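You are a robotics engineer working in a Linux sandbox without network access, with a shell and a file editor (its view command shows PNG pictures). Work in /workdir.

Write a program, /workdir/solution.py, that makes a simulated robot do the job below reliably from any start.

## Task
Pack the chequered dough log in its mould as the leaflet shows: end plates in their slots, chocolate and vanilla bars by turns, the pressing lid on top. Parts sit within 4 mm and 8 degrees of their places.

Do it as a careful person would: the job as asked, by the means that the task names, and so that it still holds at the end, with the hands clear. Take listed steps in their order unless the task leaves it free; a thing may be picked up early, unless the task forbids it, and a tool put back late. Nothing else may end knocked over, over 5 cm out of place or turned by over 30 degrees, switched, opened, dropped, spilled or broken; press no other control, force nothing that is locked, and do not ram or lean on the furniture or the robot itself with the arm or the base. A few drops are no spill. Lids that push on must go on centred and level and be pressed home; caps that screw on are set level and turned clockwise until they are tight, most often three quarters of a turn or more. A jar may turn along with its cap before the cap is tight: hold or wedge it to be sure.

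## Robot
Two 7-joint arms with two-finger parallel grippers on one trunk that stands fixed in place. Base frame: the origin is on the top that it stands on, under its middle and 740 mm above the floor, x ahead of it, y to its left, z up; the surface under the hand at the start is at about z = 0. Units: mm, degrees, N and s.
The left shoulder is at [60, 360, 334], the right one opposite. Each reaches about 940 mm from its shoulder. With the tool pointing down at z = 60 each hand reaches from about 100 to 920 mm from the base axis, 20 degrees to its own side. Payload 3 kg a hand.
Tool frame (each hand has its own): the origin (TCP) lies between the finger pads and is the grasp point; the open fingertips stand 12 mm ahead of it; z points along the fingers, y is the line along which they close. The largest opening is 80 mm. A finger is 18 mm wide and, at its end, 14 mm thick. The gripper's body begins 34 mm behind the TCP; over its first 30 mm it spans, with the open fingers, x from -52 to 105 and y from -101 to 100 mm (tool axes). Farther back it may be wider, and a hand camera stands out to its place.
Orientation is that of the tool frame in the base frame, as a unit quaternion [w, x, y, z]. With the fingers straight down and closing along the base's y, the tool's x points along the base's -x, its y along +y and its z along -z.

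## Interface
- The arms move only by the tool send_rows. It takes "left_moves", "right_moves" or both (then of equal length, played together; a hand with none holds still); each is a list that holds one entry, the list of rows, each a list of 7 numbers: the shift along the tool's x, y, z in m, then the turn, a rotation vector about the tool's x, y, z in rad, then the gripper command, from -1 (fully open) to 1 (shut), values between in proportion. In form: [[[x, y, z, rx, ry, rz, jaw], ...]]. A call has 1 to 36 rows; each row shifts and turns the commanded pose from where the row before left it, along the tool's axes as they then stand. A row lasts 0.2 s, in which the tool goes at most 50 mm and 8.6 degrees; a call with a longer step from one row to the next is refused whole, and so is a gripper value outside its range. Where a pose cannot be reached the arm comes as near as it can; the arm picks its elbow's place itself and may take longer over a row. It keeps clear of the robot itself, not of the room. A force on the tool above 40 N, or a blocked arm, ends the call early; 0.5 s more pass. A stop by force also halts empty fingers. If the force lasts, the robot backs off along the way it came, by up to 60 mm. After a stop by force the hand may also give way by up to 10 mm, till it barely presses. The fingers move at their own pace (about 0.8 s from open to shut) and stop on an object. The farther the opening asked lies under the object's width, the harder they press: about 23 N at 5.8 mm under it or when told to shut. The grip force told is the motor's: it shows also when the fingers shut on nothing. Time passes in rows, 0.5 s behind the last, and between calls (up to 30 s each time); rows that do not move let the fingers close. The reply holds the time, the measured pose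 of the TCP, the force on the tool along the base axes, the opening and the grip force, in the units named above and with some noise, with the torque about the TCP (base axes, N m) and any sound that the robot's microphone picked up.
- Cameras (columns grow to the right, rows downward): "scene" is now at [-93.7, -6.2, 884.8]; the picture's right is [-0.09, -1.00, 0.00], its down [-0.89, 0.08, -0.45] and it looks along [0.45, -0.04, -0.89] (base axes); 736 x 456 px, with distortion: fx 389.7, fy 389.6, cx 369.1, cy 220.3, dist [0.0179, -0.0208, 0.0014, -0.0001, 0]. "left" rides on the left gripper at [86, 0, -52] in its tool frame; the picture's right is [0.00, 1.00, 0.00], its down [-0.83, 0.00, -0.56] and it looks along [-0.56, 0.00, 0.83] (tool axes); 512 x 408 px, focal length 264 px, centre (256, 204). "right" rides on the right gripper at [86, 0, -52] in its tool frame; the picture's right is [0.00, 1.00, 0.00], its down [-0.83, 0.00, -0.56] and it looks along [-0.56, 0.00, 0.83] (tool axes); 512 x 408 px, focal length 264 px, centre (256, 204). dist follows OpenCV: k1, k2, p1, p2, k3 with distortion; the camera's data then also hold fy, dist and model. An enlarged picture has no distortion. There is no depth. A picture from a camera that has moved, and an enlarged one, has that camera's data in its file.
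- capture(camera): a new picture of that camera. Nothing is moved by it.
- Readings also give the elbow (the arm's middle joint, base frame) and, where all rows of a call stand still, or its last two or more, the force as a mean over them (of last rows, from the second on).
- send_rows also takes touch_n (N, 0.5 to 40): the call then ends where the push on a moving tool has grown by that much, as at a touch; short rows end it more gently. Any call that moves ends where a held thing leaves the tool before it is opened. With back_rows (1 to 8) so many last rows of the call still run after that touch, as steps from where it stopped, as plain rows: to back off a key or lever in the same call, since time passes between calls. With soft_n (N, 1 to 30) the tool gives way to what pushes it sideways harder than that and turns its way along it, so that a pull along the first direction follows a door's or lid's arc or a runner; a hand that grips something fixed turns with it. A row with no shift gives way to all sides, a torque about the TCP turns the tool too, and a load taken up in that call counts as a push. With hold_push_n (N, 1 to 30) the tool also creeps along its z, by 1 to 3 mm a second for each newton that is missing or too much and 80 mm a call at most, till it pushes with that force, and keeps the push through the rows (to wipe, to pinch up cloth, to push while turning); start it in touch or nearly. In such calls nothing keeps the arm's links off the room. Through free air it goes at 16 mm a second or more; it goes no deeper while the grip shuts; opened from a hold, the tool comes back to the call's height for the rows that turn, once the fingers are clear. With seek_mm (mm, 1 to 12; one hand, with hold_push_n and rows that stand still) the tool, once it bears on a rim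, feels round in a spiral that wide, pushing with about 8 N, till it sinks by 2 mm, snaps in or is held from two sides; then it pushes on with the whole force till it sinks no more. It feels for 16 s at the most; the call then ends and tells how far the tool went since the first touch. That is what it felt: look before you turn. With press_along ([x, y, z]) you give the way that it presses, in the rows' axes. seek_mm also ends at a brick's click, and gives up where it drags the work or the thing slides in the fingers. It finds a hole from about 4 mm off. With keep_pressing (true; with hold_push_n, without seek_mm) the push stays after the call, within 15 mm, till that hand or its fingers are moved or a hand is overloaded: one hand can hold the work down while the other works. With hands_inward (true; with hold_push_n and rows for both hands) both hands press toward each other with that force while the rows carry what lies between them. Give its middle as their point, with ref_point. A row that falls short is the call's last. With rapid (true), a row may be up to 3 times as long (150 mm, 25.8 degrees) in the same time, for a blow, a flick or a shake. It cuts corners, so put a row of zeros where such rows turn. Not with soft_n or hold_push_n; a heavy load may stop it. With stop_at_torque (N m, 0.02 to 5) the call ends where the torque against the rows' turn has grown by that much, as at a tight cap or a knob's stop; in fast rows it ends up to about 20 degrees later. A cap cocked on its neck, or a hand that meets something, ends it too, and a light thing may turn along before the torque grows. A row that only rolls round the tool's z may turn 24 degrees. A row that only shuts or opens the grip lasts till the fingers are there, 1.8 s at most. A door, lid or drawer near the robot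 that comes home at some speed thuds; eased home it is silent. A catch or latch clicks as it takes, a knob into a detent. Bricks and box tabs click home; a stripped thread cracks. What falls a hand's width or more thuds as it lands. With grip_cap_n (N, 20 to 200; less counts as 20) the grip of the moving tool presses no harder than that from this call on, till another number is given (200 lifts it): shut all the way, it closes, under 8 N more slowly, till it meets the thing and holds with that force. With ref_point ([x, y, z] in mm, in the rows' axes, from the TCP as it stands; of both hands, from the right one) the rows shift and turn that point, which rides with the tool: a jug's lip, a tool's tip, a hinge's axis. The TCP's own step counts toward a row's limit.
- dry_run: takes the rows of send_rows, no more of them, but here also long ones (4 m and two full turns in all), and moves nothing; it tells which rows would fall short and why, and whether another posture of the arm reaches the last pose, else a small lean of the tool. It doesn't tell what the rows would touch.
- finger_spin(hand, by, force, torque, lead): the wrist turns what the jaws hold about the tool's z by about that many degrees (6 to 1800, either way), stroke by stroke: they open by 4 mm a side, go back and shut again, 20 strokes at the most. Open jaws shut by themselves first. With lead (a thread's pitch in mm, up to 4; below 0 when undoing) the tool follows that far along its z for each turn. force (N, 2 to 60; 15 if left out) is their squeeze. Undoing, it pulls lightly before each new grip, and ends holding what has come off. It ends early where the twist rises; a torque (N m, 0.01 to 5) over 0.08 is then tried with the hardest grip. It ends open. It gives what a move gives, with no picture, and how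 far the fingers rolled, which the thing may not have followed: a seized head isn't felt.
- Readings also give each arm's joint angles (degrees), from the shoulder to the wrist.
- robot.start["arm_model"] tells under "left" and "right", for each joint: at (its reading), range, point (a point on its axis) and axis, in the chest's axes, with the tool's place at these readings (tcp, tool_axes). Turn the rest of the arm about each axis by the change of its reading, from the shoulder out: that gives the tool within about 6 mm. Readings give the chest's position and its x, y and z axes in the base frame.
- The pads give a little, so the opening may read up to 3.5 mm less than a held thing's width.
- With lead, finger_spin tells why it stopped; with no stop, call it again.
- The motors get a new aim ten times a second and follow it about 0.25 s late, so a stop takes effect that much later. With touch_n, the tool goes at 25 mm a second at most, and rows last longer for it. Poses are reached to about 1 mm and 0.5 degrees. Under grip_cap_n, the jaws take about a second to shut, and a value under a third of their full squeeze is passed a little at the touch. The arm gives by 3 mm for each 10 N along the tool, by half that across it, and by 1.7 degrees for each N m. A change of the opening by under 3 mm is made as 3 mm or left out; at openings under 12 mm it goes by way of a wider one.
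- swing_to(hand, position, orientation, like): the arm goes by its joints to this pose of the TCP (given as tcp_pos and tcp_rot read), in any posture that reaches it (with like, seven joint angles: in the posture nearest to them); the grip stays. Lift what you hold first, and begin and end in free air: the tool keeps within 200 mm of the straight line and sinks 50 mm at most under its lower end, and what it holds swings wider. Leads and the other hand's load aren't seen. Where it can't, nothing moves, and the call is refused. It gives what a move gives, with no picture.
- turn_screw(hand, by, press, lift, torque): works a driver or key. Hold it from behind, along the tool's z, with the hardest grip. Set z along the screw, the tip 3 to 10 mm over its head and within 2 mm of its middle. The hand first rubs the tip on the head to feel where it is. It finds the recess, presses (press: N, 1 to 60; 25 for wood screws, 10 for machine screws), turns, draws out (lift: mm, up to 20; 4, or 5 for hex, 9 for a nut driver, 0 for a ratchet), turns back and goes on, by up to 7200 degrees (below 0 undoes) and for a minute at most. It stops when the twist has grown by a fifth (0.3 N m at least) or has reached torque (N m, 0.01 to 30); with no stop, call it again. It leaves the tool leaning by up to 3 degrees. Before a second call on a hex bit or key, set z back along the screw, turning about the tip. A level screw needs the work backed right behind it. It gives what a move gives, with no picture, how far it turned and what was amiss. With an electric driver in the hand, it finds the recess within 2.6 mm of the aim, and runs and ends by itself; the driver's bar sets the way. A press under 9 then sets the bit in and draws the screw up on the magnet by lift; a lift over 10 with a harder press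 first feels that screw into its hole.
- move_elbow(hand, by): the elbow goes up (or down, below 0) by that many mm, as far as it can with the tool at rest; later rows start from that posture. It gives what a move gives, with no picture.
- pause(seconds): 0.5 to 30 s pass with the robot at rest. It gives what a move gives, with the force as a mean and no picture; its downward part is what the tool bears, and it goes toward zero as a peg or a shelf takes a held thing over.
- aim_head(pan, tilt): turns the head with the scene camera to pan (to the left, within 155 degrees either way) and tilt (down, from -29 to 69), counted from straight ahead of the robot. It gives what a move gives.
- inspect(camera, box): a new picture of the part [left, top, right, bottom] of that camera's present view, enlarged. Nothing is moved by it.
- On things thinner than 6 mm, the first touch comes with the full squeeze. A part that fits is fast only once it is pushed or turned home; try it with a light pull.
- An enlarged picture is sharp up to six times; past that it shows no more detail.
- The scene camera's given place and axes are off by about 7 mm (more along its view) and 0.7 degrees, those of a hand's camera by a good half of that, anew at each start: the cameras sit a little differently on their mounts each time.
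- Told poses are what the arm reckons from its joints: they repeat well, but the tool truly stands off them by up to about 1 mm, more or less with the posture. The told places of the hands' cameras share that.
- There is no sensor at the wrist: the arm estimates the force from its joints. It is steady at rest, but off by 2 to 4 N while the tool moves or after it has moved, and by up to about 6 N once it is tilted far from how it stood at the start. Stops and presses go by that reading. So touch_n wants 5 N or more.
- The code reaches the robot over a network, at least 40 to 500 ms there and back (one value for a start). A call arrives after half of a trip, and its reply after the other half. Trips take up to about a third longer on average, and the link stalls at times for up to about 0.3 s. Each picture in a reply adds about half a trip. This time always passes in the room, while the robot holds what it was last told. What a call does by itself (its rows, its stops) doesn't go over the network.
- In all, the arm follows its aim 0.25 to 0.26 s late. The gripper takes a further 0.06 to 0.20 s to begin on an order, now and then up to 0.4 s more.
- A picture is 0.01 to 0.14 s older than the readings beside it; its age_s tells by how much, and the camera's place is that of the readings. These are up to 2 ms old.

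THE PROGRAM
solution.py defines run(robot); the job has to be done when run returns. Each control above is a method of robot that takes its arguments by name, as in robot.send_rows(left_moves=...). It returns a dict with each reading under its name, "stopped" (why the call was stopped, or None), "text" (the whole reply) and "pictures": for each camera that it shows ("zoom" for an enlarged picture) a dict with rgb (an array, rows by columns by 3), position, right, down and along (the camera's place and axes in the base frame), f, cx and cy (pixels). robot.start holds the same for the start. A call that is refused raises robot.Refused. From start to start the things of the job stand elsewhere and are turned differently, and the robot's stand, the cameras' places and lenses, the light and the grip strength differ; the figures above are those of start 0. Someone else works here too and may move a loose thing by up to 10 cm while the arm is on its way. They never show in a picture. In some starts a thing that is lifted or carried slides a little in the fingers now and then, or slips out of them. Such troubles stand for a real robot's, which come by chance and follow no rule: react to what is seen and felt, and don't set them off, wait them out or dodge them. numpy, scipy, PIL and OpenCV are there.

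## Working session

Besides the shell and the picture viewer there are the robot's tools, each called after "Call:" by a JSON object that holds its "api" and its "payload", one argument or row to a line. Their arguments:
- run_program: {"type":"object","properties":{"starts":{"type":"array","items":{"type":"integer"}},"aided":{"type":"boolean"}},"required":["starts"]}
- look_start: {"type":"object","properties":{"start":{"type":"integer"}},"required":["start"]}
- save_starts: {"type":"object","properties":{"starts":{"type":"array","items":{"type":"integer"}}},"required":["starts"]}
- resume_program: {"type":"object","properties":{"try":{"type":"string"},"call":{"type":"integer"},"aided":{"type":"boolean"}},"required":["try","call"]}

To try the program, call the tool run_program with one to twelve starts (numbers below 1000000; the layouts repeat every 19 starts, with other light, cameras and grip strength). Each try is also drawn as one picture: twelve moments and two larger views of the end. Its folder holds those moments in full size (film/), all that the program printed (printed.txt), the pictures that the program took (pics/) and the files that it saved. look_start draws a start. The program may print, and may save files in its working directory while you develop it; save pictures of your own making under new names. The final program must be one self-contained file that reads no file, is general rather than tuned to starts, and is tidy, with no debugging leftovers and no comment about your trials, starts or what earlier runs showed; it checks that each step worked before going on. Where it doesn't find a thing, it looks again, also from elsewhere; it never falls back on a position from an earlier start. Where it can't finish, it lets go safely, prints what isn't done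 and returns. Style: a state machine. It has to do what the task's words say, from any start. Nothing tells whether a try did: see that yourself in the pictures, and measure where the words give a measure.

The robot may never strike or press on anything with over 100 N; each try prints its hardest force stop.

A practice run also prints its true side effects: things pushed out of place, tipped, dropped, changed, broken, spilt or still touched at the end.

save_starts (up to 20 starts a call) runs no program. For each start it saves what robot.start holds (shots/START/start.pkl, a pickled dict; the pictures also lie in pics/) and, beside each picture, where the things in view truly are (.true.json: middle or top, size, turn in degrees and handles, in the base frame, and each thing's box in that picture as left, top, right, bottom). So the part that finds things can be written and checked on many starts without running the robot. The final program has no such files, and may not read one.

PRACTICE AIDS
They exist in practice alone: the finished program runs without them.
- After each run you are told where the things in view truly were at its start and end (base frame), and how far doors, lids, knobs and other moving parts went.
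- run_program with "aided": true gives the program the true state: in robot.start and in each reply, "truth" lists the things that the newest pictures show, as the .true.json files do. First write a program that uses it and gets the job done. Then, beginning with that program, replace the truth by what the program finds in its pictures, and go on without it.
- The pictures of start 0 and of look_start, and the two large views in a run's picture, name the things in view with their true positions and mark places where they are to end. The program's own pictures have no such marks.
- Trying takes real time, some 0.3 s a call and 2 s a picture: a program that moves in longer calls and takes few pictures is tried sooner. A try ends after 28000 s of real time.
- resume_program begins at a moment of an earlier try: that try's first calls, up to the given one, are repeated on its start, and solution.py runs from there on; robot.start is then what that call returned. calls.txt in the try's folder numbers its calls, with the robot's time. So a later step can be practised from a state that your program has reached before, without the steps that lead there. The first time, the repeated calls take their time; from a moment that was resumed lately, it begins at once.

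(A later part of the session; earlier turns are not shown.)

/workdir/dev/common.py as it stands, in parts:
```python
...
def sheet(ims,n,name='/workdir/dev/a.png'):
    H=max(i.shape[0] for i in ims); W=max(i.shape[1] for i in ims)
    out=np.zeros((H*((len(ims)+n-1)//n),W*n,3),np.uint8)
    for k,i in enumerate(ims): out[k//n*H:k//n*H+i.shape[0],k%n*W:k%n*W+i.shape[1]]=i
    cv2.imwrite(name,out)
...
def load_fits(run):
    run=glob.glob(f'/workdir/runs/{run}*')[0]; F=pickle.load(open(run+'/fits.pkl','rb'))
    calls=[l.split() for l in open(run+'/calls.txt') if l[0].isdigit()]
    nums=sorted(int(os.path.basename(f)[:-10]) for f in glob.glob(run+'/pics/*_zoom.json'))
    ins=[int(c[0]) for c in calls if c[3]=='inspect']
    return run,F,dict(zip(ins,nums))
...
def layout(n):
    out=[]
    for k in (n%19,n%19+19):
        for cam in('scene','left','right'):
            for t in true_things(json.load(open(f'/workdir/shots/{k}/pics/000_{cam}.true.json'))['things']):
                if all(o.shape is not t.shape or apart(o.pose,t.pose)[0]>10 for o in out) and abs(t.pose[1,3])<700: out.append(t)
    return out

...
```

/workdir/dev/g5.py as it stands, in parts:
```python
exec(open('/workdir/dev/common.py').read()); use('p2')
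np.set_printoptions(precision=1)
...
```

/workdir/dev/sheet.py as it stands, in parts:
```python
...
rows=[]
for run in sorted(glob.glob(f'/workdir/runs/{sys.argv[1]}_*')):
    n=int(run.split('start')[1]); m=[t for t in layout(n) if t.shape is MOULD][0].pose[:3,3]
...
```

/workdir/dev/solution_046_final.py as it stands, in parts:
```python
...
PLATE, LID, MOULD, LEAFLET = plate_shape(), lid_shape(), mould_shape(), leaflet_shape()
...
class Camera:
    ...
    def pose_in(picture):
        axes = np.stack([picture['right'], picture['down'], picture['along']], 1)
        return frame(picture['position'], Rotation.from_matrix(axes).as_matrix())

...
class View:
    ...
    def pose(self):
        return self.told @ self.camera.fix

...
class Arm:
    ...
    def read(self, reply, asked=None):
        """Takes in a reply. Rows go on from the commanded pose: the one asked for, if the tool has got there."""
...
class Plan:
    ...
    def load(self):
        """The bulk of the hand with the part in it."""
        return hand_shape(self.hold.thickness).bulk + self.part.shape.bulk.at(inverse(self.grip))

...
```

View /workdir/dev/a.png

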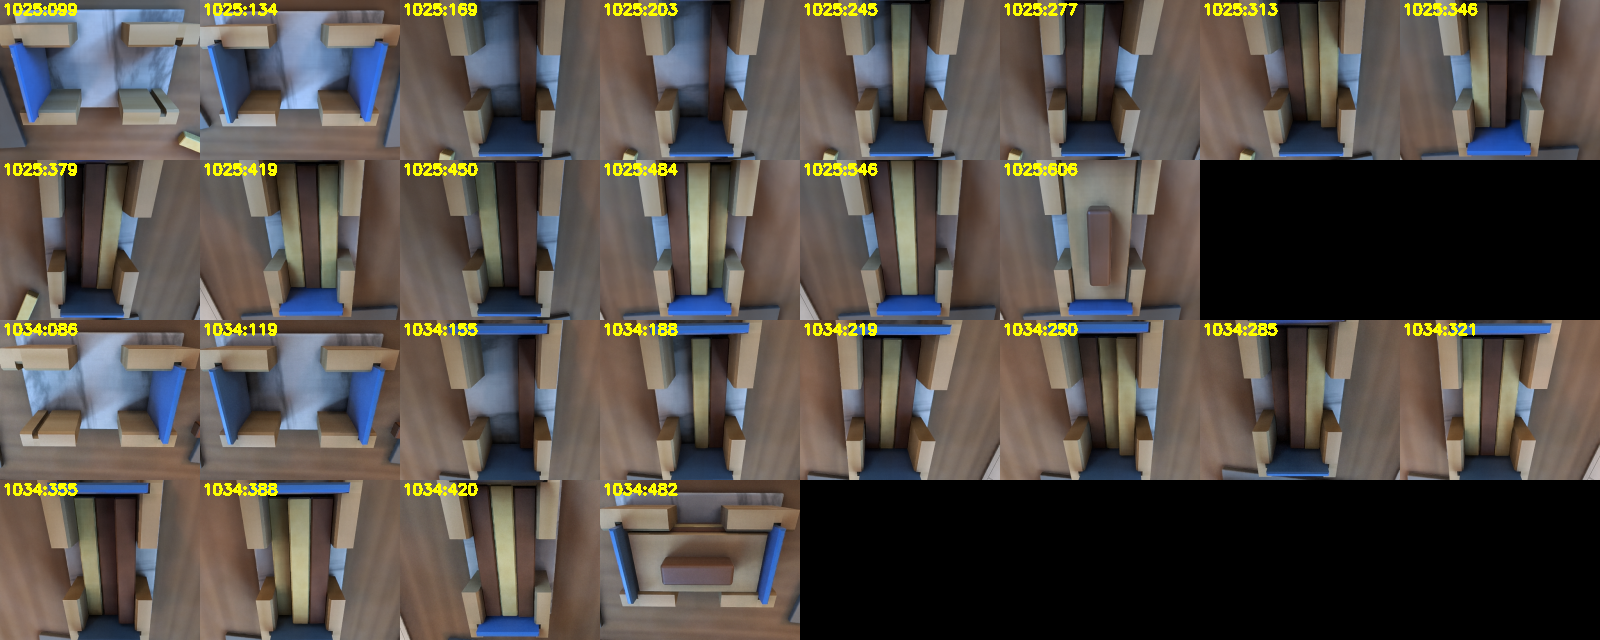

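Call:
{"api": "run_program", "payload": {
  "starts": [1036,1037,1038,1039,1040,1041,1042,1043,1044,1045,1046,1047]
}}

```text
start 1036: the program ran to its end; ended at 759 s after 486 calls; force stops 0; side effects: none; picture: runs/048_start1036/film.png
truly, at the start (base frame, mm): chocolate dough bar middle [256.0, 257.0, 19.0], turned -75.0 degrees; vanilla dough bar middle [243.0, -96.0, 9.0], turned -175.0 degrees; chocolate dough bar middle [277.0, 386.0, 19.0], turned -141.0 degrees; vanilla dough bar middle [294.0, -198.0, 19.0], turned 5.0 degrees; chocolate dough bar middle [360.0, 320.0, 19.0], turned -92.0 degrees; vanilla dough bar middle [299.0, -252.0, 19.0], turned 5.0 degrees; chocolate dough bar middle [410.0, 318.0, 19.0], turned -92.0 degrees; vanilla dough bar middle [307.0, -320.0, 19.0], turned 151.0 degrees; chocolate dough bar middle [438.0, 210.0, 19.0], turned -29.0 degrees; end plate middle [411.0, -270.0, 51.0], turned -85.0 degrees; end plate middle [471.0, -264.0, 51.0], turned -85.0 degrees; pressing lid middle [401.0, -96.0, 26.0], turned -161.0 degrees; leaflet middle [651.0, 127.0, 133.0], turned -89.0 degrees; mould parts board middle [366.0, -219.0, 12.0], turned -85.0 degrees; log mould middle [370.0, 50.0, 43.0], turned -90.0 degrees; dough bar board middle [360.0, 320.0, 5.0], turned -92.0 degrees
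truly, at the end (base frame, mm): chocolate dough bar middle [351.0, 50.0, 29.0], turned -90.0 degrees; chocolate dough bar middle [389.0, 50.0, 29.0], turned -90.0 degrees; vanilla dough bar middle [351.0, 50.0, 47.0], turned -90.0 degrees; chocolate dough bar middle [351.0, 50.0, 65.0], turned -90.0 degrees; end plate middle [370.0, -14.0, 61.0], turned -1.0 degrees; end plate middle [369.0, 115.0, 61.0], turned 0.0 degrees; pressing lid middle [370.0, 50.0, 92.0], turned -90.0 degrees
setback in lower: the chocolate bar has slid too far in the fingers
setback in close_in: the vanilla bar is no longer where it was
the log is packed

start 1037: the program ran to its end; ended at 798 s after 491 calls; force stops 0; side effects: none; picture: runs/048_start1037/film.png
truly, at the start (base frame, mm): chocolate dough bar middle [225.0, 264.0, 9.0], turned 80.0 degrees; vanilla dough bar middle [276.0, -196.0, 19.0], turned 19.0 degrees; chocolate dough bar middle [319.0, 201.0, 19.0], turned -94.0 degrees; vanilla dough bar middle [297.0, -270.0, 19.0], turned -11.0 degrees; chocolate dough bar middle [369.0, 197.0, 19.0], turned -94.0 degrees; vanilla dough bar middle [286.0, -323.0, 19.0], turned -11.0 degrees; chocolate dough bar middle [410.0, 150.0, 19.0], turned -98.0 degrees; vanilla dough bar middle [225.0, -388.0, 19.0], turned -146.0 degrees; chocolate dough bar middle [480.0, 263.0, 19.0], turned -79.0 degrees; end plate middle [389.0, -371.0, 51.0], turned -101.0 degrees; end plate middle [448.0, -383.0, 51.0], turned -101.0 degrees; pressing lid middle [446.0, -222.0, 28.0], turned -14.0 degrees; leaflet middle [644.0, -77.0, 133.0], turned -91.0 degrees; mould parts board middle [360.0, -310.0, 12.0], turned -101.0 degrees; dough bar board middle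 [369.0, 197.0, 5.0], turned -94.0 degrees; log mould middle [370.0, -50.0, 43.0], turned -90.0 degrees
truly, at the end (base frame, mm): chocolate dough bar middle [351.0, -49.0, 65.0], turned 90.0 degrees; chocolate dough bar middle [352.0, -50.0, 29.0], turned -90.0 degrees; vanilla dough bar middle [370.0, -51.0, 65.0], turned 89.0 degrees; chocolate dough bar middle [371.0, -50.0, 47.0], turned 90.0 degrees; vanilla dough bar middle [351.0, -50.0, 47.0], turned -90.0 degrees; chocolate dough bar middle [389.0, -51.0, 29.0], turned 90.0 degrees; end plate middle [371.0, -115.0, 61.0], turned 0.0 degrees; end plate middle [370.0, 15.0, 61.0], turned 0.0 degrees; pressing lid middle [370.0, -50.0, 92.0], turned -90.0 degrees
setback in close_in: the end plate is no longer where it was
setback in close_in: the chocolate bar is no longer where it was
the log is packed

start 1038: the program ran to its end; ended at 793 s after 461 calls; force stops 0; side effects: none; picture: runs/048_start1038/film.png
truly, at the start (base frame, mm): chocolate dough bar middle [249.0, 284.0, 19.0], turned 69.0 degrees; vanilla dough bar middle [258.0, -208.0, 19.0], turned -34.0 degrees; chocolate dough bar middle [262.0, 152.0, 19.0], turned -6.0 degrees; vanilla dough bar middle [290.0, -283.0, 19.0], turned 0.0 degrees; chocolate dough bar middle [362.0, 204.0, 19.0], turned -93.0 degrees; vanilla dough bar middle [290.0, -337.0, 19.0], turned 0.0 degrees; chocolate dough bar middle [421.0, 245.0, 19.0], turned 89.0 degrees; vanilla dough bar middle [224.0, -420.0, 18.0], turned -138.0 degrees; chocolate dough bar middle [488.0, 134.0, 19.0], turned -79.0 degrees; end plate middle [400.0, -365.0, 51.0], turned -90.0 degrees; end plate middle [460.0, -365.0, 51.0], turned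 -90.0 degrees; pressing lid middle [449.0, -221.0, 28.0], turned 155.0 degrees; leaflet middle [636.0, -101.0, 133.0], turned -92.0 degrees; mould parts board middle [360.0, -310.0, 12.0], turned -90.0 degrees; log mould middle [370.0, -50.0, 43.0], turned -90.0 degrees; dough bar board middle [362.0, 204.0, 5.0], turned -93.0 degrees
truly, at the end (base frame, mm): chocolate dough bar middle [352.0, -51.0, 65.0], turned 90.0 degrees; vanilla dough bar middle [352.0, -50.0, 47.0], turned -90.0 degrees; vanilla dough bar middle [389.0, -50.0, 47.0], turned -90.0 degrees; chocolate dough bar middle [389.0, -49.0, 65.0], turned -90.0 degrees; vanilla dough bar middle [370.0, -50.0, 29.0], turned 90.0 degrees; chocolate dough bar middle [352.0, -51.0, 29.0], turned 90.0 degrees; vanilla dough bar middle [371.0, -51.0, 65.0], turned -90.0 degrees; chocolate dough bar middle [389.0, -51.0, 29.0], turned -90.0 degrees; end plate middle [371.0, -114.0, 61.0], turned 0.0 degrees; end plate middle [371.0, 14.0, 61.0], turned 180.0 degrees; pressing lid middle [370.0, -49.0, 92.0], turned 90.0 degrees
setback in approach: the left arm finds no way
the log is packed

start 1039: the program ran to its end; ended at 741 s after 459 calls; force stops 0; side effects: none; picture: runs/048_start1039/film.png
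truly, at the start (base frame, mm): chocolate dough bar middle [235.0, 311.0, 19.0], turned 131.0 degrees; vanilla dough bar middle [301.0, -101.0, 19.0], turned 135.0 degrees; chocolate dough bar middle [314.0, 354.0, 19.0], turned -86.0 degrees; vanilla dough bar middle [306.0, -187.0, 19.0], turned -4.0 degrees; chocolate dough bar middle [364.0, 358.0, 19.0], turned -86.0 degrees; vanilla dough bar middle [301.0, -241.0, 19.0], turned -4.0 degrees; chocolate dough bar middle [414.0, 362.0, 19.0], turned -86.0 degrees; vanilla dough bar middle [254.0, -327.0, 17.0], turned -25.0 degrees; chocolate dough bar middle [438.0, 267.0, 19.0], turned -3.0 degrees; end plate middle [409.0, -277.0, 51.0], turned -94.0 degrees; end plate middle [469.0, -282.0, 51.0], turned -94.0 degrees; pressing lid middle [447.0, -141.0, 28.0], turned -147.0 degrees; leaflet middle [625.0, 79.0, 133.0], turned -90.0 degrees; dough bar board middle [364.0, 358.0, 5.0], turned -86.0 degrees; log mould middle [370.0, 50.0, 43.0], turned -90.0 degrees; mould parts board middle [373.0, -220.0, 12.0], turned -94.0 degrees
truly, at the end (base frame, mm): chocolate dough bar middle [351.0, 50.0, 65.0], turned 90.0 degrees; vanilla dough bar middle [352.0, 51.0, 47.0], turned 90.0 degrees; chocolate dough bar middle [389.0, 50.0, 65.0], turned -90.0 degrees; chocolate dough bar middle [351.0, 50.0, 29.0], turned -90.0 degrees; vanilla dough bar middle [369.0, 49.0, 65.0], turned 90.0 degrees; chocolate dough bar middle [388.0, 50.0, 29.0], turned 90.0 degrees; end plate middle [371.0, -14.0, 61.0], turned 0.0 degrees; end plate middle [370.0, 115.0, 61.0], turned 180.0 degrees; pressing lid middle [370.0, 50.0, 92.0], turned -90.0 degrees
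setback in approach: the left arm finds no way
the log is packed

start 1040: the program ran to its end; ended at 651 s after 455 calls; force stops 0; side effects: none; picture: runs/048_start1040/film.png
truly, at the start (base frame, mm): chocolate dough bar middle [256.0, 284.0, 19.0], turned -123.0 degrees; vanilla dough bar middle [238.0, -219.0, 19.0], turned 155.0 degrees; chocolate dough bar middle [312.0, 197.0, 19.0], turned -96.0 degrees; vanilla dough bar middle [290.0, -283.0, 19.0], turned 0.0 degrees; chocolate dough bar middle [362.0, 191.0, 19.0], turned -96.0 degrees; vanilla dough bar middle [298.0, -339.0, 19.0], turned 176.0 degrees; chocolate dough bar middle [411.0, 186.0, 19.0], turned -96.0 degrees; vanilla dough bar middle [255.0, -426.0, 18.0], turned -103.0 degrees; chocolate dough bar middle [501.0, 232.0, 18.0], turned -142.0 degrees; end plate middle [400.0, -365.0, 51.0], turned -90.0 degrees; end plate middle [460.0, -365.0, 51.0], turned -90.0 degrees; pressing lid middle [446.0, -226.0, 28.0], turned 9.0 degrees; leaflet middle [636.0, -65.0, 133.0], turned -88.0 degrees; mould parts board middle [360.0, -310.0, 12.0], turned -90.0 degrees; log mould middle [370.0, -50.0, 43.0], turned -90.0 degrees
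truly, at the end (base frame, mm): chocolate dough bar middle [351.0, -50.0, 65.0], turned -90.0 degrees; chocolate dough bar middle [352.0, -51.0, 29.0], turned -89.0 degrees; vanilla dough bar middle [352.0, -51.0, 47.0], turned -90.0 degrees; chocolate dough bar middle [388.0, -51.0, 65.0], turned 90.0 degrees; end plate middle [371.0, -114.0, 61.0], turned 0.0 degrees; end plate middle [371.0, 14.0, 61.0], turned -180.0 degrees; pressing lid middle [369.0, -50.0, 92.0], turned 90.0 degrees
the log is packed

start 1041: the program ran to its end; ended at 791 s after 492 calls; force stops 0; side effects: none; picture: runs/048_start1041/film.png
truly, at the start (base frame, mm): chocolate dough bar middle [191.0, 244.0, 18.0], turned 74.0 degrees; vanilla dough bar middle [184.0, -35.0, 9.0], turned 4.0 degrees; chocolate dough bar middle [243.0, 401.0, 19.0], turned -55.0 degrees; vanilla dough bar middle [252.0, -137.0, 19.0], turned 1.0 degrees; chocolate dough bar middle [295.0, 288.0, 19.0], turned 150.0 degrees; vanilla dough bar middle [264.0, -191.0, 19.0], turned -169.0 degrees; chocolate dough bar middle [373.0, 434.0, 19.0], turned 73.0 degrees; vanilla dough bar middle [189.0, -255.0, 18.0], turned 22.0 degrees; chocolate dough bar middle [419.0, 281.0, 19.0], turned -102.0 degrees; end plate middle [364.0, -216.0, 51.0], turned -89.0 degrees; end plate middle [424.0, -215.0, 51.0], turned -89.0 degrees; pressing lid middle [394.0, -67.0, 28.0], turned 25.0 degrees; leaflet middle [580.0, 85.0, 133.0], turned -90.0 degrees; dough bar board middle [308.0, 369.0, 5.0], turned -86.0 degrees
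truly, at the end (base frame, mm): chocolate dough bar middle [301.0, 101.0, 65.0], turned 90.0 degrees; chocolate dough bar middle [301.0, 101.0, 29.0], turned 90.0 degrees; vanilla dough bar middle [301.0, 102.0, 47.0], turned -90.0 degrees; chocolate dough bar middle [320.0, 99.0, 47.0], turned -89.0 degrees; end plate middle [320.0, 36.0, 61.0], turned 0.0 degrees; end plate middle [319.0, 164.0, 61.0], turned 0.0 degrees; pressing lid middle [319.0, 100.0, 92.0], turned 90.0 degrees
setback in close_in: the left hand has no room at the chocolate bar
the log is packed

start 1042: the program ran to its end; ended at 810 s after 501 calls; force stops 0; side effects: none; picture: runs/048_start1042/film.png
truly, at the start (base frame, mm): chocolate dough bar middle [247.0, 354.0, 19.0], turned 98.0 degrees; vanilla dough bar middle [309.0, -181.0, 19.0], turned -6.0 degrees; chocolate dough bar middle [310.0, 258.0, 19.0], turned -98.0 degrees; vanilla dough bar middle [303.0, -234.0, 19.0], turned -6.0 degrees; chocolate dough bar middle [367.0, 256.0, 19.0], turned -89.0 degrees; vanilla dough bar middle [297.0, -287.0, 19.0], turned -6.0 degrees; chocolate dough bar middle [419.0, 260.0, 19.0], turned -105.0 degrees; vanilla dough bar middle [216.0, -363.0, 17.0], turned 49.0 degrees; chocolate dough bar middle [472.0, 244.0, 19.0], turned -104.0 degrees; end plate middle [403.0, -327.0, 51.0], turned -96.0 degrees; end plate middle [463.0, -334.0, 51.0], turned -96.0 degrees; pressing lid middle [448.0, -204.0, 28.0], turned 117.0 degrees; leaflet middle [632.0, 33.0, 133.0], turned -89.0 degrees; dough bar board middle [359.0, 251.0, 5.0], turned -98.0 degrees; mould parts board middle [370.0, -268.0, 12.0], turned -96.0 degrees; log mould middle [370.0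, 0.0, 43.0], turned -90.0 degrees
truly, at the end (base frame, mm): chocolate dough bar middle [352.0, 1.0, 65.0], turned 90.0 degrees; vanilla dough bar middle [352.0, -1.0, 47.0], turned 90.0 degrees; chocolate dough bar middle [351.0, 0.0, 29.0], turned -90.0 degrees; chocolate dough bar middle [389.0, -1.0, 65.0], turned -90.0 degrees; end plate middle [371.0, -64.0, 61.0], turned 0.0 degrees; end plate middle [371.0, 64.0, 61.0], turned -180.0 degrees; pressing lid middle [370.0, 0.0, 92.0], turned 90.0 degrees
setback in approach: the left arm finds no way
setback in approach: the right arm finds no way
the log is packed

start 1043: the program ran to its end; ended at 932 s after 494 calls; force stops 0; side effects: none; picture: runs/048_start1043/film.png
truly, at the start (base frame, mm): chocolate dough bar middle [243.0, 231.0, 19.0], turned -109.0 degrees; vanilla dough bar middle [290.0, -130.0, 19.0], turned 0.0 degrees; chocolate dough bar middle [287.0, 370.0, 19.0], turned -110.0 degrees; vanilla dough bar middle [249.0, -172.0, 19.0], turned -8.0 degrees; chocolate dough bar middle [368.0, 327.0, 19.0], turned -93.0 degrees; vanilla dough bar middle [232.0, -246.0, 19.0], turned 165.0 degrees; chocolate dough bar middle [430.0, 265.0, 19.0], turned 61.0 degrees; vanilla dough bar middle [315.0, -315.0, 19.0], turned 18.0 degrees; chocolate dough bar middle [499.0, 400.0, 19.0], turned 38.0 degrees; end plate middle [400.0, -265.0, 51.0], turned -90.0 degrees; end plate middle [460.0, -265.0, 51.0], turned -90.0 degrees; pressing lid middle [398.0, -116.0, 28.0], turned -85.0 degrees; leaflet middle [632.0, 17.0, 133.0], turned -87.0 degrees; mould parts board middle [360.0, -210.0, 12.0], turned -90.0 degrees; dough bar board middle [368.0,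 327.0, 5.0], turned -93.0 degrees; log mould middle [370.0, 50.0, 43.0], turned -90.0 degrees
truly, at the end (base frame, mm): chocolate dough bar middle [351.0, 50.0, 65.0], turned -90.0 degrees; vanilla dough bar middle [351.0, 50.0, 47.0], turned -91.0 degrees; chocolate dough bar middle [351.0, 50.0, 29.0], turned 90.0 degrees; chocolate dough bar middle [389.0, 50.0, 29.0], turned -90.0 degrees; end plate middle [369.0, 114.0, 61.0], turned -180.0 degrees; end plate middle [370.0, -14.0, 61.0], turned 180.0 degrees; pressing lid middle [370.0, 50.0, 92.0], turned -90.0 degrees
setback in bring: stopped in row 8 (right hand): the held thing left the tool; the commanded pose is now the measured one
the log is packed

start 1044: the program ran to its end; ended at 708 s after 421 calls; force stops 0; side effects: none; picture: runs/048_start1044/film.png
truly, at the start (base frame, mm): chocolate dough bar middle [205.0, 240.0, 9.0], turned -87.0 degrees; vanilla dough bar middle [238.0, -237.0, 19.0], turned -110.0 degrees; chocolate dough bar middle [312.0, 189.0, 19.0], turned -86.0 degrees; vanilla dough bar middle [284.0, -315.0, 19.0], turned 13.0 degrees; chocolate dough bar middle [362.0, 192.0, 19.0], turned -86.0 degrees; vanilla dough bar middle [296.0, -367.0, 19.0], turned 13.0 degrees; chocolate dough bar middle [412.0, 195.0, 19.0], turned -86.0 degrees; vanilla dough bar middle [308.0, -419.0, 19.0], turned 13.0 degrees; chocolate dough bar middle [456.0, 231.0, 19.0], turned 101.0 degrees; end plate middle [409.0, -369.0, 51.0], turned -77.0 degrees; end plate middle [468.0, -355.0, 51.0], turned -77.0 degrees; pressing lid middle [433.0, -278.0, 28.0], turned 12.0 degrees; leaflet middle [638.0, 7.0, 133.0], turned -86.0 degrees; mould parts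 board middle [358.0, -325.0, 12.0], turned -77.0 degrees; dough bar board middle [362.0, 192.0, 5.0], turned -86.0 degrees; log mould middle [370.0, -50.0, 43.0], turned -90.0 degrees
truly, at the end (base frame, mm): chocolate dough bar middle [352.0, -48.0, 65.0], turned -90.0 degrees; vanilla dough bar middle [351.0, -50.0, 47.0], turned 90.0 degrees; chocolate dough bar middle [351.0, -50.0, 29.0], turned 90.0 degrees; chocolate dough bar middle [389.0, -50.0, 29.0], turned -90.0 degrees; end plate middle [371.0, -115.0, 61.0], turned 0.0 degrees; end plate middle [369.0, 14.0, 61.0], turned 0.0 degrees; pressing lid middle [369.0, -50.0, 92.0], turned 90.0 degrees
the log is packed

start 1045: the program ran to its end; ended at 829 s after 522 calls; force stops 0; side effects: none; picture: runs/048_start1045/film.png
truly, at the start (base frame, mm): chocolate dough bar middle [262.0, 254.0, 19.0], turned -74.0 degrees; vanilla dough bar middle [292.0, -94.0, 19.0], turned -18.0 degrees; chocolate dough bar middle [319.0, 328.0, 19.0], turned -94.0 degrees; vanilla dough bar middle [274.0, -172.0, 19.0], turned -4.0 degrees; chocolate dough bar middle [372.0, 232.0, 19.0], turned -180.0 degrees; vanilla dough bar middle [271.0, -226.0, 19.0], turned -4.0 degrees; chocolate dough bar middle [419.0, 321.0, 19.0], turned -94.0 degrees; vanilla dough bar middle [259.0, -312.0, 19.0], turned 88.0 degrees; chocolate dough bar middle [488.0, 198.0, 18.0], turned 99.0 degrees; end plate middle [379.0, -261.0, 51.0], turned -94.0 degrees; end plate middle [439.0, -265.0, 51.0], turned -94.0 degrees; pressing lid middle [418.0, -175.0, 28.0], turned 167.0 degrees; leaflet middle [656.0, 74.0, 133.0], turned -91.0 degrees; dough bar board middle [369.0, 324.0, 5.0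], turned -94.0 degrees; log mould middle [370.0, 50.0, 43.0], turned -90.0 degrees; mould parts board middle [342.0, -203.0, 12.0], turned -94.0 degrees
truly, at the end (base frame, mm): chocolate dough bar middle [351.0, 49.0, 29.0], turned -90.0 degrees; chocolate dough bar middle [352.0, 50.0, 65.0], turned 90.0 degrees; vanilla dough bar middle [351.0, 50.0, 47.0], turned 90.0 degrees; chocolate dough bar middle [389.0, 50.0, 29.0], turned -90.0 degrees; chocolate dough bar middle [389.0, 50.0, 65.0], turned 90.0 degrees; end plate middle [371.0, -14.0, 61.0], turned 0.0 degrees; end plate middle [371.0, 114.0, 61.0], turned 180.0 degrees; pressing lid middle [370.0, 49.0, 92.0], turned 90.0 degrees
setback in bring: the chocolate bar does not keep still in the fingers
the log is packed

start 1046: the program ran to its end; ended at 621 s after 416 calls; force stops 0; side effects: none; picture: runs/048_start1046/film.png
truly, at the start (base frame, mm): chocolate dough bar middle [220.0, 239.0, 18.0], turned 108.0 degrees; vanilla dough bar middle [261.0, -195.0, 18.0], turned -73.0 degrees; chocolate dough bar middle [303.0, 222.0, 19.0], turned -95.0 degrees; vanilla dough bar middle [305.0, -285.0, 19.0], turned -3.0 degrees; chocolate dough bar middle [365.0, 269.0, 19.0], turned -102.0 degrees; vanilla dough bar middle [302.0, -339.0, 19.0], turned -3.0 degrees; chocolate dough bar middle [403.0, 212.0, 19.0], turned -95.0 degrees; vanilla dough bar middle [322.0, -422.0, 19.0], turned -177.0 degrees; chocolate dough bar middle [471.0, 280.0, 19.0], turned 79.0 degrees; end plate middle [411.0, -373.0, 51.0], turned -93.0 degrees; end plate middle [471.0, -376.0, 51.0], turned -93.0 degrees; pressing lid middle [445.0, -265.0, 28.0], turned -3.0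 degrees; leaflet middle [642.0, 10.0, 133.0], turned -86.0 degrees; mould parts board middle [374.0, -316.0, 12.0], turned -93.0 degrees; log mould middle [370.0, -50.0, 43.0], turned -90.0 degrees; dough bar board middle [353.0, 217.0, 5.0], turned -95.0 degrees
truly, at the end (base frame, mm): chocolate dough bar middle [351.0, -49.0, 65.0], turned 90.0 degrees; vanilla dough bar middle [351.0, -52.0, 47.0], turned -90.0 degrees; chocolate dough bar middle [351.0, -50.0, 29.0], turned -90.0 degrees; end plate middle [370.0, -115.0, 61.0], turned 0.0 degrees; end plate middle [371.0, 14.0, 61.0], turned -180.0 degrees; pressing lid middle [369.0, -50.0, 92.0], turned 90.0 degrees
the log is packed

start 1047: the program ran to its end; ended at 904 s after 524 calls; force stops 0; side effects: none; picture: runs/048_start1047/film.png
truly, at the start (base frame, mm): chocolate dough bar middle [270.0, 112.0, 9.0], turned -176.0 degrees; vanilla dough bar middle [222.0, -207.0, 19.0], turned -166.0 degrees; chocolate dough bar middle [304.0, 244.0, 19.0], turned -84.0 degrees; vanilla dough bar middle [289.0, -280.0, 19.0], turned 3.0 degrees; chocolate dough bar middle [353.0, 249.0, 19.0], turned -84.0 degrees; vanilla dough bar middle [291.0, -334.0, 19.0], turned 3.0 degrees; chocolate dough bar middle [384.0, 270.0, 19.0], turned -84.0 degrees; vanilla dough bar middle [222.0, -423.0, 9.0], turned -90.0 degrees; chocolate dough bar middle [462.0, 260.0, 19.0], turned -84.0 degrees; end plate middle [402.0, -357.0, 51.0], turned -87.0 degrees; end plate middle [462.0, -354.0, 51.0], turned -87.0 degrees; pressing lid middle [400.0, -227.0, 28.0], turned 95.0 degrees; leaflet middle [639.0, -42.0, 133.0], turned -96.0 degrees; mould parts board middle [360.0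, -304.0, 12.0], turned -87.0 degrees; log mould middle [370.0, -50.0, 43.0], turned -90.0 degrees; dough bar board middle [353.0, 249.0, 5.0], turned -84.0 degrees
truly, at the end (base frame, mm): vanilla dough bar middle [351.0, -50.0, 47.0], turned 90.0 degrees; chocolate dough bar middle [351.0, -51.0, 29.0], turned -90.0 degrees; chocolate dough bar middle [389.0, -51.0, 65.0], turned -90.0 degrees; chocolate dough bar middle [352.0, -51.0, 65.0], turned -90.0 degrees; vanilla dough bar middle [371.0, -51.0, 65.0], turned 90.0 degrees; end plate middle [371.0, -115.0, 61.0], turned 0.0 degrees; end plate middle [369.0, 15.0, 61.0], turned 0.0 degrees; pressing lid middle [370.0, -50.0, 92.0], turned 90.0 degrees
setback in nudge: the right arm fell short
the log is packed
```

```bash
cd /workdir && cat > dev/sheet2.py <<'E'
exec(open('/workdir/dev/common.py').read())
rows=[]
for run in sorted(glob.glob(f'/workdir/runs/{sys.argv[1]}_*')):
    n=int(run.split('start')[1]); m=[t for t in layout(n) if t.shape is MOULD][0].pose[:3,3]
    fs=[]
    for f in sorted(glob.glob(run+'/pics/*_zoom.json')):
        p=json.load(open(f)); c=np.array(p['position'])
        if abs(c[2]-252)<3 and np.linalg.norm((c-m)[:2])<150 and abs(p['along'][2]+0.83)<0.02: fs.append(f)
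    fs=fs[::-1][1::2][::-1][-12:]
    ims=[cv2.resize(cv2.imread(f[:-4]+'png'),(128,102),interpolation=cv2.INTER_AREA) for f in fs]
    ims=[ims[0]*0]*(12-len(ims))+ims
    cv2.putText(ims[0],str(n),(2,14),0,.5,(0,255,255),2); rows+=ims
sheet(rows,12)
E
python dev/sheet2.py 048
```

```text
(no output)
```

View /workdir/dev/a.png

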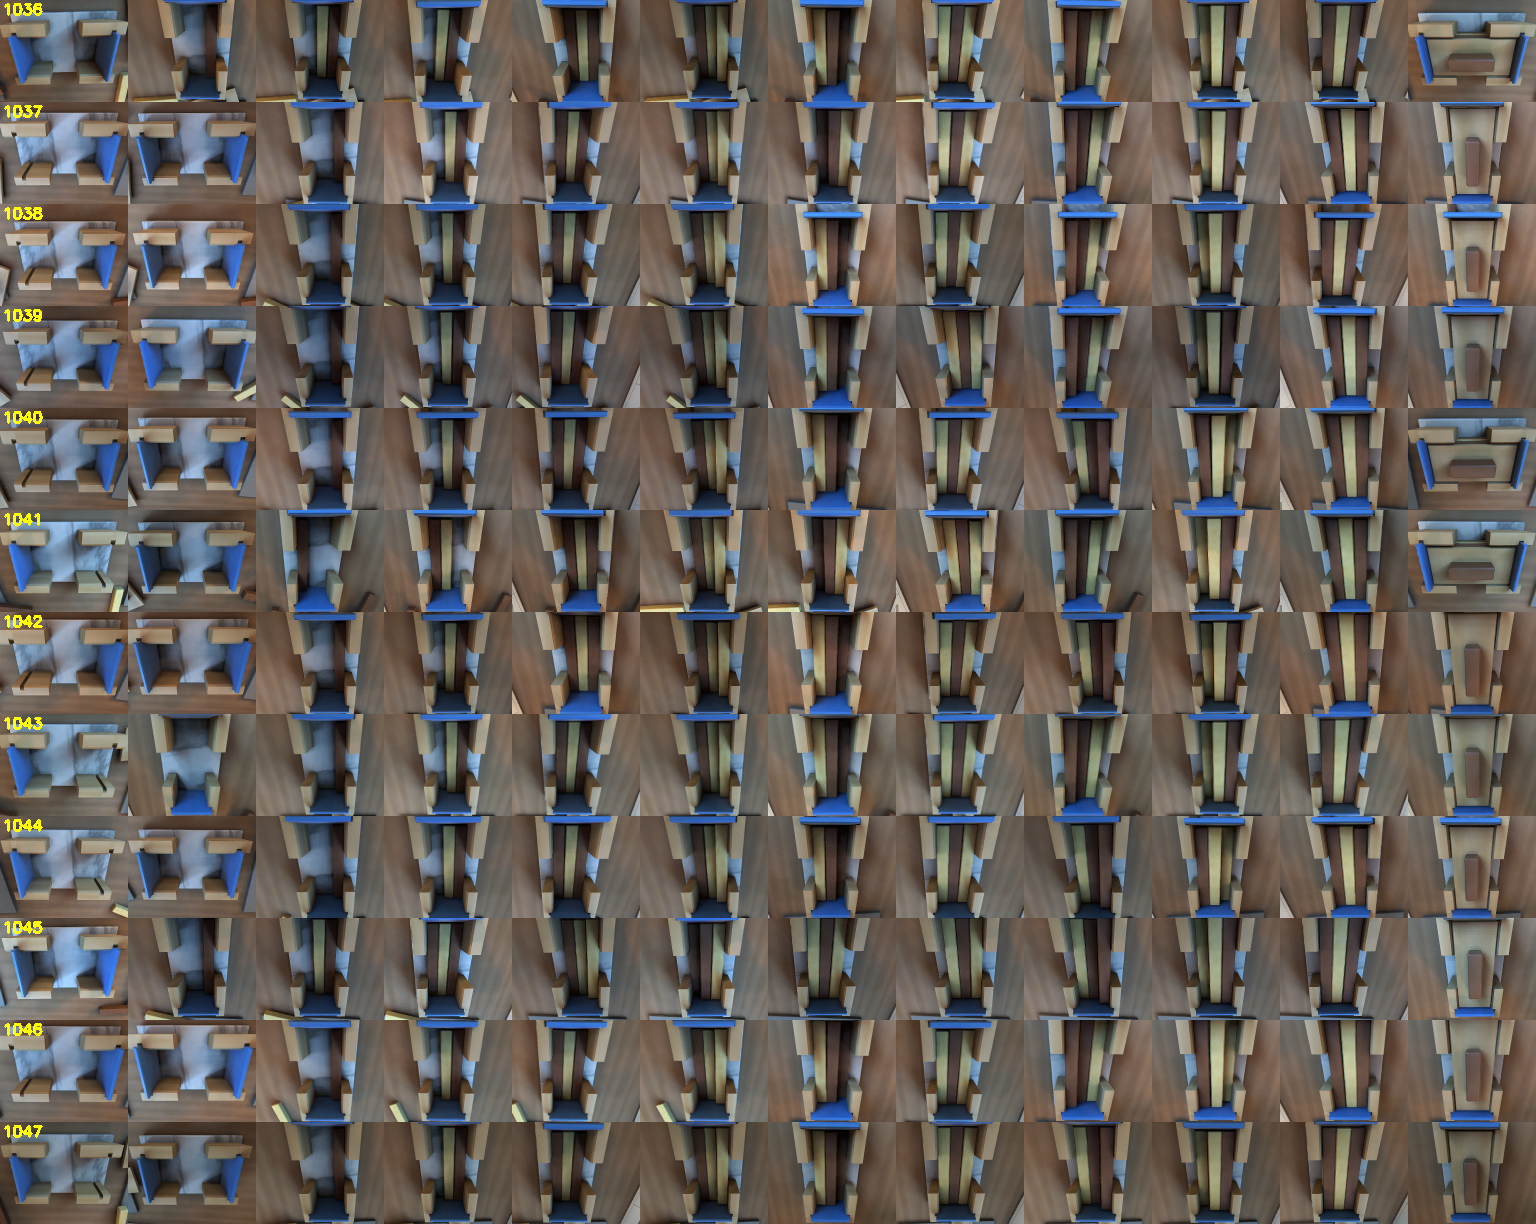

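```bash
cd /workdir && cmp solution.py dev/solution_046_final.py && cmp solution.py runs/048_start1047/solution.py && sed -n 1,30p solution.py && cat src/e_arm.py && grep -n "#" src/a_geometry.py src/b_shapes.py src/c_vision.py | cut -c1-170
```

```text
"""Packs the chequered dough log: two end plates, nine bars by turns, then the pressing lid.

Lengths are in mm, angles in degrees. Poses are 4 x 4 matrices in the base frame.
"""
import collections
import contextlib
import functools
import itertools

import cv2
import numpy as np
from scipy.optimize import linprog
from scipy.spatial import ConvexHull
from scipy.spatial.transform import Rotation

X, Y, Z = np.eye(3)
SIGNS = (-1, 1)


# ---------------------------------------------------------------- geometry

def unit(v):
    v = np.asarray(v, float)
    return v / np.maximum(np.linalg.norm(v, axis=-1, keepdims=True), 1e-12)


def dot(a, b):
    return np.sum(a * b, axis=-1)




# ---------------------------------------------------------------- the arms

class Arm:
    """One arm with its gripper and camera."""

    PARK = np.array([0.0, -45, 0, 115, 0, 110, 0])
    CAMERA_PLACE = 86.4, 0, -52.2
    HAND_ENDS = np.array([(0, 104, -40), (0, -104, -40), (0, 104, -95), (0, -104, -95), (105, 0, -60), (0, 0, 0.0)])
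    RADII = np.array([60.0] * 4 + [10.0] * 6)     # of the two wrist joints, the forearm, the elbow and the hand's ends

    def __init__(self, robot, name):
        self.robot, self.name, self.opening = robot, name, 80.0
        self.joints = Kinematics(robot.start['arm_model'][name], np.array(robot.start['chest position']))
        self.shoulder = self.joints.point[1]
        parked = Boxes.spanning(((-65, 65), (-130, 130), (-65, 65)), ((-250, 300), (-110, 110), (230, 700)))
        self.other_arm = parked.at(frame(self.shoulder * (1, -1, 1)))
        self.camera, self.bias = Camera(robot, name), np.zeros(3)
        self.read(robot.start)
        told_mount = inverse(self.pose) @ Camera.pose_in(robot.start['pictures'][name])
        self.mount = frame(self.CAMERA_PLACE, told_mount[:3, :3])

    def read(self, reply, asked=None):
        """Takes in a reply. Rows go on from the commanded pose: the one asked for, if the tool has got there."""
        w, x, y, z = reply[f'{self.name}_tcp_rot']
        self.pose = frame(reply[f'{self.name}_tcp_pos'] + self.bias, Rotation.from_quat([x, y, z, w]).as_matrix())
        self.q, self.width = np.array(reply[f'{self.name}_joint angles']), reply[f'{self.name}_grip_width']
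        self.holds = self.width > 1.5 and reply[f'{self.name}_grasp_force'] > 0.3
        reached = asked is not None and not reply['stopped'] and max(apart(asked, self.pose)) < 2
        self.commanded = between(asked, self.pose, 0.3) if reached else self.pose
        return reply['stopped']

    @property
    def hand(self):
        return Thing(hand_shape(round(self.width)), self.pose)

    def look(self, points, tiles=1):
        """A view from the hand; from then on the tool's place is reckoned as that view's camera tells it."""
        view = self.camera.look(self.pose @ self.mount, points, tiles)
        shift = (view.told @ inverse(self.mount) - self.pose)[:3, 3]
        self.bias = self.bias + shift
        self.pose, self.commanded = frame(shift) @ self.pose, frame(shift) @ self.commanded
        return view

    def rows(self, poses):
        steps, jaw = [inverse(A) @ B for A, B in zip([self.commanded] + poses, poses)], 1 - self.opening / 40
        return [[*(S[:3, 3] / 1000).tolist(), *np.radians(turn_vector(S[:3, :3])).tolist(), jaw] for S in steps]

    def try_move(self, *way, step=25.0, **options):
        """Moves the tool straight from pose to pose; gives why it was stopped, if it was."""
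        poses, stopped = glide([self.commanded, *way], step), None
        while poses and not stopped:
            part, poses = poses[:36], poses[36:]
            stopped = self.read(self.robot.send_rows(**{f'{self.name}_moves': [self.rows(part)]}, **options), part[-1])
        return stopped

    def move(self, *way, step=25.0):
        stopped = self.try_move(*way, step=step)
        if stopped or max(apart(self.pose, way[-1])) > 4:
            raise Setback(stopped or f'the {self.name} arm fell short')

    def ease(self, pose):
        """Moves the tool gently to a pose; a touch just before it counts as being there."""
        stopped = self.try_move(pose, touch_n=7)
        if max(apart(self.pose, pose)) > 2.5 or (stopped and 'force' not in stopped):
            raise Setback(stopped or f'the {self.name} arm fell short')

    def can_follow(self, way):
        """Whether the robot finds that the tool can go along a way from where it is."""
        rows = self.rows(glide([self.commanded, *way], 150, 45))
        verdict = self.robot.dry_run(**{f'{self.name}_moves': [rows[:36]]})
        return not verdict.get(f'{self.name} hand would fall short')

    def set_jaws(self, opening):
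        self.opening = opening
        return self.try_move(self.commanded)

    def ready_jaws(self, opening):
        """Opens the empty jaws from fully shut: they move in whole mm from there, so a soft grip comes out exact."""
        self.set_jaws(0.0)
        self.set_jaws(opening)

    def room(self, chain, tall):
        """For each chain, how many mm the arm keeps from the robot's own body and from tall things."""
        points, _, tcp, tool = chain
        limbs = np.stack([points[:, 6], points[:, 5], (points[:, 5] + points[:, 3]) / 2, points[:, 3]], 1)
        balls = np.concatenate([limbs, tcp[:, None] + apply(tool[:, None], self.HAND_ENDS)], 1)
        room = self.other_arm.distance(balls)
        room[:, 1:4] = np.minimum(room[:, 1:4], tall.distance(limbs[:, 1:]))
        columns = [(self.shoulder * (1, side, height), radius)
                   for side in SIGNS for height, radius in ((1, 85), (0.35, 102))]
        for top, radius in columns + [((0, 0, 900), 35)]:
            room = np.minimum(room, np.linalg.norm(np.maximum(balls - top, (-1e4, -1e4, 0)), axis=-1) - radius)
        return (room - self.RADII).min(1)

    def follow(self, q, way, tall):
        """Takes postures along a way of the tool; gives the margin that each keeps, in degrees, and how it ends."""
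        q, margin = q.copy(), np.full(len(q), 30.0)
        for pose in glide(way + way[-1:], 35, 11):
            live = margin > 0
            if not live.any():
                break
            chain = self.joints.forward(q[live])
            step = self.joints.step(chain, pose)
            q[live] += step
            margins = self.joints.slack(q[live]), self.room(chain, tall) / 2, 35 - np.abs(step).max(1)
            margin[live] = np.min([margin[live], *margins], 0)
        return margin, q

    def through(self, way_in, way_on, tall):
        """The first postures, margins and last postures with which the tool can come one way and go on by another."""
        q = self.joints.postures(way_in[-1], 6)
        margin, first = self.follow(q, way_in[::-1], tall)
        onward, last = self.follow(q[margin > 3], way_in[-1:] + way_on, tall)
        return first[margin > 3], np.minimum(margin[margin > 3], onward), last

    def path(self, route, step):
        """Postures in even steps from the present one through those of a route."""
        legs = zip([self.q] + route, route)
        return [q for a, b in legs for q in np.linspace(a, b, int(np.ceil(np.abs(b - a).max() / step)) + 1)[1:]]

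    def routes(self, goal, obstacles, straight):
        """The clear routes to a posture, the best first: straight there, or by way of more or less folded postures."""
        def clearance(q):
            hands = hand_shape(80).bulk.at(*self.joints.poses(q))
            return hands.gap(obstacles, 50), self.room(self.joints.forward(q), obstacles)

        gap, room = clearance(self.path([goal], 4))
        if straight and gap >= 50 and room.min() > 20:
            return [[goal]]
        here, there = (np.array([q[0], *self.PARK[1:6], q[6]]) - q for q in (self.q, goal))
        least, found = min(clearance([self.q, goal])[0] - 3, 12), []
        for a, b in [*itertools.product((0, 1), repeat=2), *np.random.default_rng(0).uniform(0, 1, (40, 2, 7))]:
            route = [self.q + a * here, goal + b * there, goal]
            gap, room = clearance(self.path(route, 4))
            if gap > least and room.min() > -15:
                found.append((10 * len(self.path(route, 50)) - 20 * gap + np.maximum(50 - room, 0).sum() / 2, route))
        return [route for _, route in sorted(found, key=lambda option: option[0])]

    def swing(self, goal, obstacles):
        """Takes the empty hand to a posture through free air."""
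        for attempt in range(3):
            if np.abs(goal - self.q).max() < 3:
                return
            for route in self.routes(goal, obstacles, attempt == 0)[attempt:attempt + 1]:
                with contextlib.suppress(self.robot.Refused):
                    for q in self.path(route, 50 / (1 + attempt)):
                        self.swing_to(q)
                    return
        raise Setback(f'the {self.name} arm finds no way')

    def swing_to(self, q):
        pose = self.joints.poses(q)[0]
        x, y, z, w = Rotation.from_matrix(pose[:3, :3]).as_quat().tolist()
        target = {'position': pose[:3, 3].tolist(), 'orientation': [w, x, y, z], 'like': q.tolist()}
        stopped = self.read(self.robot.swing_to(hand=self.name, **target))
        if stopped:
            raise Setback(stopped)
src/a_geometry.py:20:# ---------------------------------------------------------------- geometry
src/a_geometry.py:111:TWINS = np.array([frame(R=np.diag(signs))     # the turns after which a box looks the same
src/b_shapes.py:3:# ---------------------------------------------------------------- the things of the job
src/b_shapes.py:47:        self.height = -self.bulk.corners[:, 2].min()     # of its origin over what it stands on
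src/b_shapes.py:76:FLOOR, RIM = 20.0, 86.0                      # the mould's floor and the tops of its posts
src/b_shapes.py:77:WALL, SLOT, GAP = 28.0, 64.5, 24.0           # from its middle to the walls, the slots and the posts' inner ends
src/b_shapes.py:78:LANE = 18.7                                  # from its middle to that of a side bar
src/b_shapes.py:166:HUES = {CHOCOLATE: (0.15, -0.07), VANILLA: (-0.05, 0.1)}     # as they differ from the hue of the mould's posts
src/b_shapes.py:167:SQUEEZED = {bar: bar_shape(bar.name, bar.tint, 17.25) for bar in HUES}     # dough gives between the fingers
src/c_vision.py:3:# ---------------------------------------------------------------- seeing
src/c_vision.py:114:            behind = 30.0 * (other.shape is thing.shape)     # against its own kind, an edge does not show
src/c_vision.py:148:FAINT = 0.03     # the least contrast that counts as an edge
src/c_vision.py:199:SURE = 0.6                  # the support from which a thing counts as seen
src/c_vision.py:200:FREE = 3, 3, 3, 4, 4, 4     # the spread of a pose about which nothing is taken for granted
src/c_vision.py:245:        if np.linalg.norm(pose[:3, 3] - eye) < 350:     # from near, the size tells the height whatever the ground
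src/c_vision.py:277:    if thing.tumbled:     # one view cannot tell how it is turned
src/c_vision.py:281:    if shape is PLATE and abs(eye[1]) < 10 and np.linalg.norm(eye) < 200:     # edge on, a shift along it doesn't show
src/c_vision.py:373:        belief -= max(thing.pose[2, 3] - height - 10, 0) / 25     # one thing seldom lies on another
src/c_vision.py:421:    if thing.shape in (CHOCOLATE, VANILLA):     # close beside its like, a bar's colour doesn't stand out
```

```bash
cd /workdir && for f in runs/04[678]_*/printed.txt; do echo -n "$(basename $(dirname $f) | cut -c10-): "; grep setback $f | sed 's/setback in //; s/stopped in row [0-9]* ([a-z]* hand): //; s/; the commanded.*//' | tr '\n' '|'; echo; done | cut -c1-230
```

```text
1012: 
1013: lower: the force on the tool changed by as much as was asked|approach: the left arm finds no way|
1014: bring: the held thing left the tool|
1015: 
1016: 
1017: close_in: the chocolate bar is no longer where it was|lower: the force on the tool changed by as much as was asked|
1018: bring: the held thing left the tool|close_in: the vanilla bar is no longer where it was|
1019: bring: the held thing left the tool|grasp: the chocolate bar has slipped|approach: the left arm finds no way|grasp: the vanilla bar has slipped|
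1020: 
1021: lower: the force on the tool changed by as much as was asked|close_in: the chocolate bar is no longer where it was|
1022: close_in: the vanilla bar is no longer where it was|
1023: approach: the left arm finds no way|approach: the right arm finds no way|
1024: lower: the force on the tool changed by as much as was asked|
1025: lower: the vanilla bar has slid too far in the fingers|bring: the vanilla bar has slipped|bring: the held thing left the tool|
1026: 
1027: 
1028: close_in: the vanilla bar is no longer where it was|
1029: 
1030: close_in: the chocolate bar is no longer where it was|
1031: close_in: the chocolate bar is no longer where it was|grasp: the held thing left the tool|
1032: close_in: the chocolate bar is no longer where it was|
1033: close_in: the chocolate bar is no longer where it was|approach: the left hand has no room at the chocolate bar|
1034: grasp: the held thing left the tool|
1035: 
1036: lower: the chocolate bar has slid too far in the fingers|close_in: the vanilla bar is no longer where it was|
1037: close_in: the end plate is no longer where it was|close_in: the chocolate bar is no longer where it was|
1038: approach: the left arm finds no way|
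1039: approach: the left arm finds no way|
1040: 
1041: close_in: the left hand has no room at the chocolate bar|
1042: approach: the left arm finds no way|approach: the right arm finds no way|
1043: bring: the held thing left the tool|
1044: 
1045: bring: the chocolate bar does not keep still in the fingers|
1046: 
1047: nudge: the right arm fell short|
```

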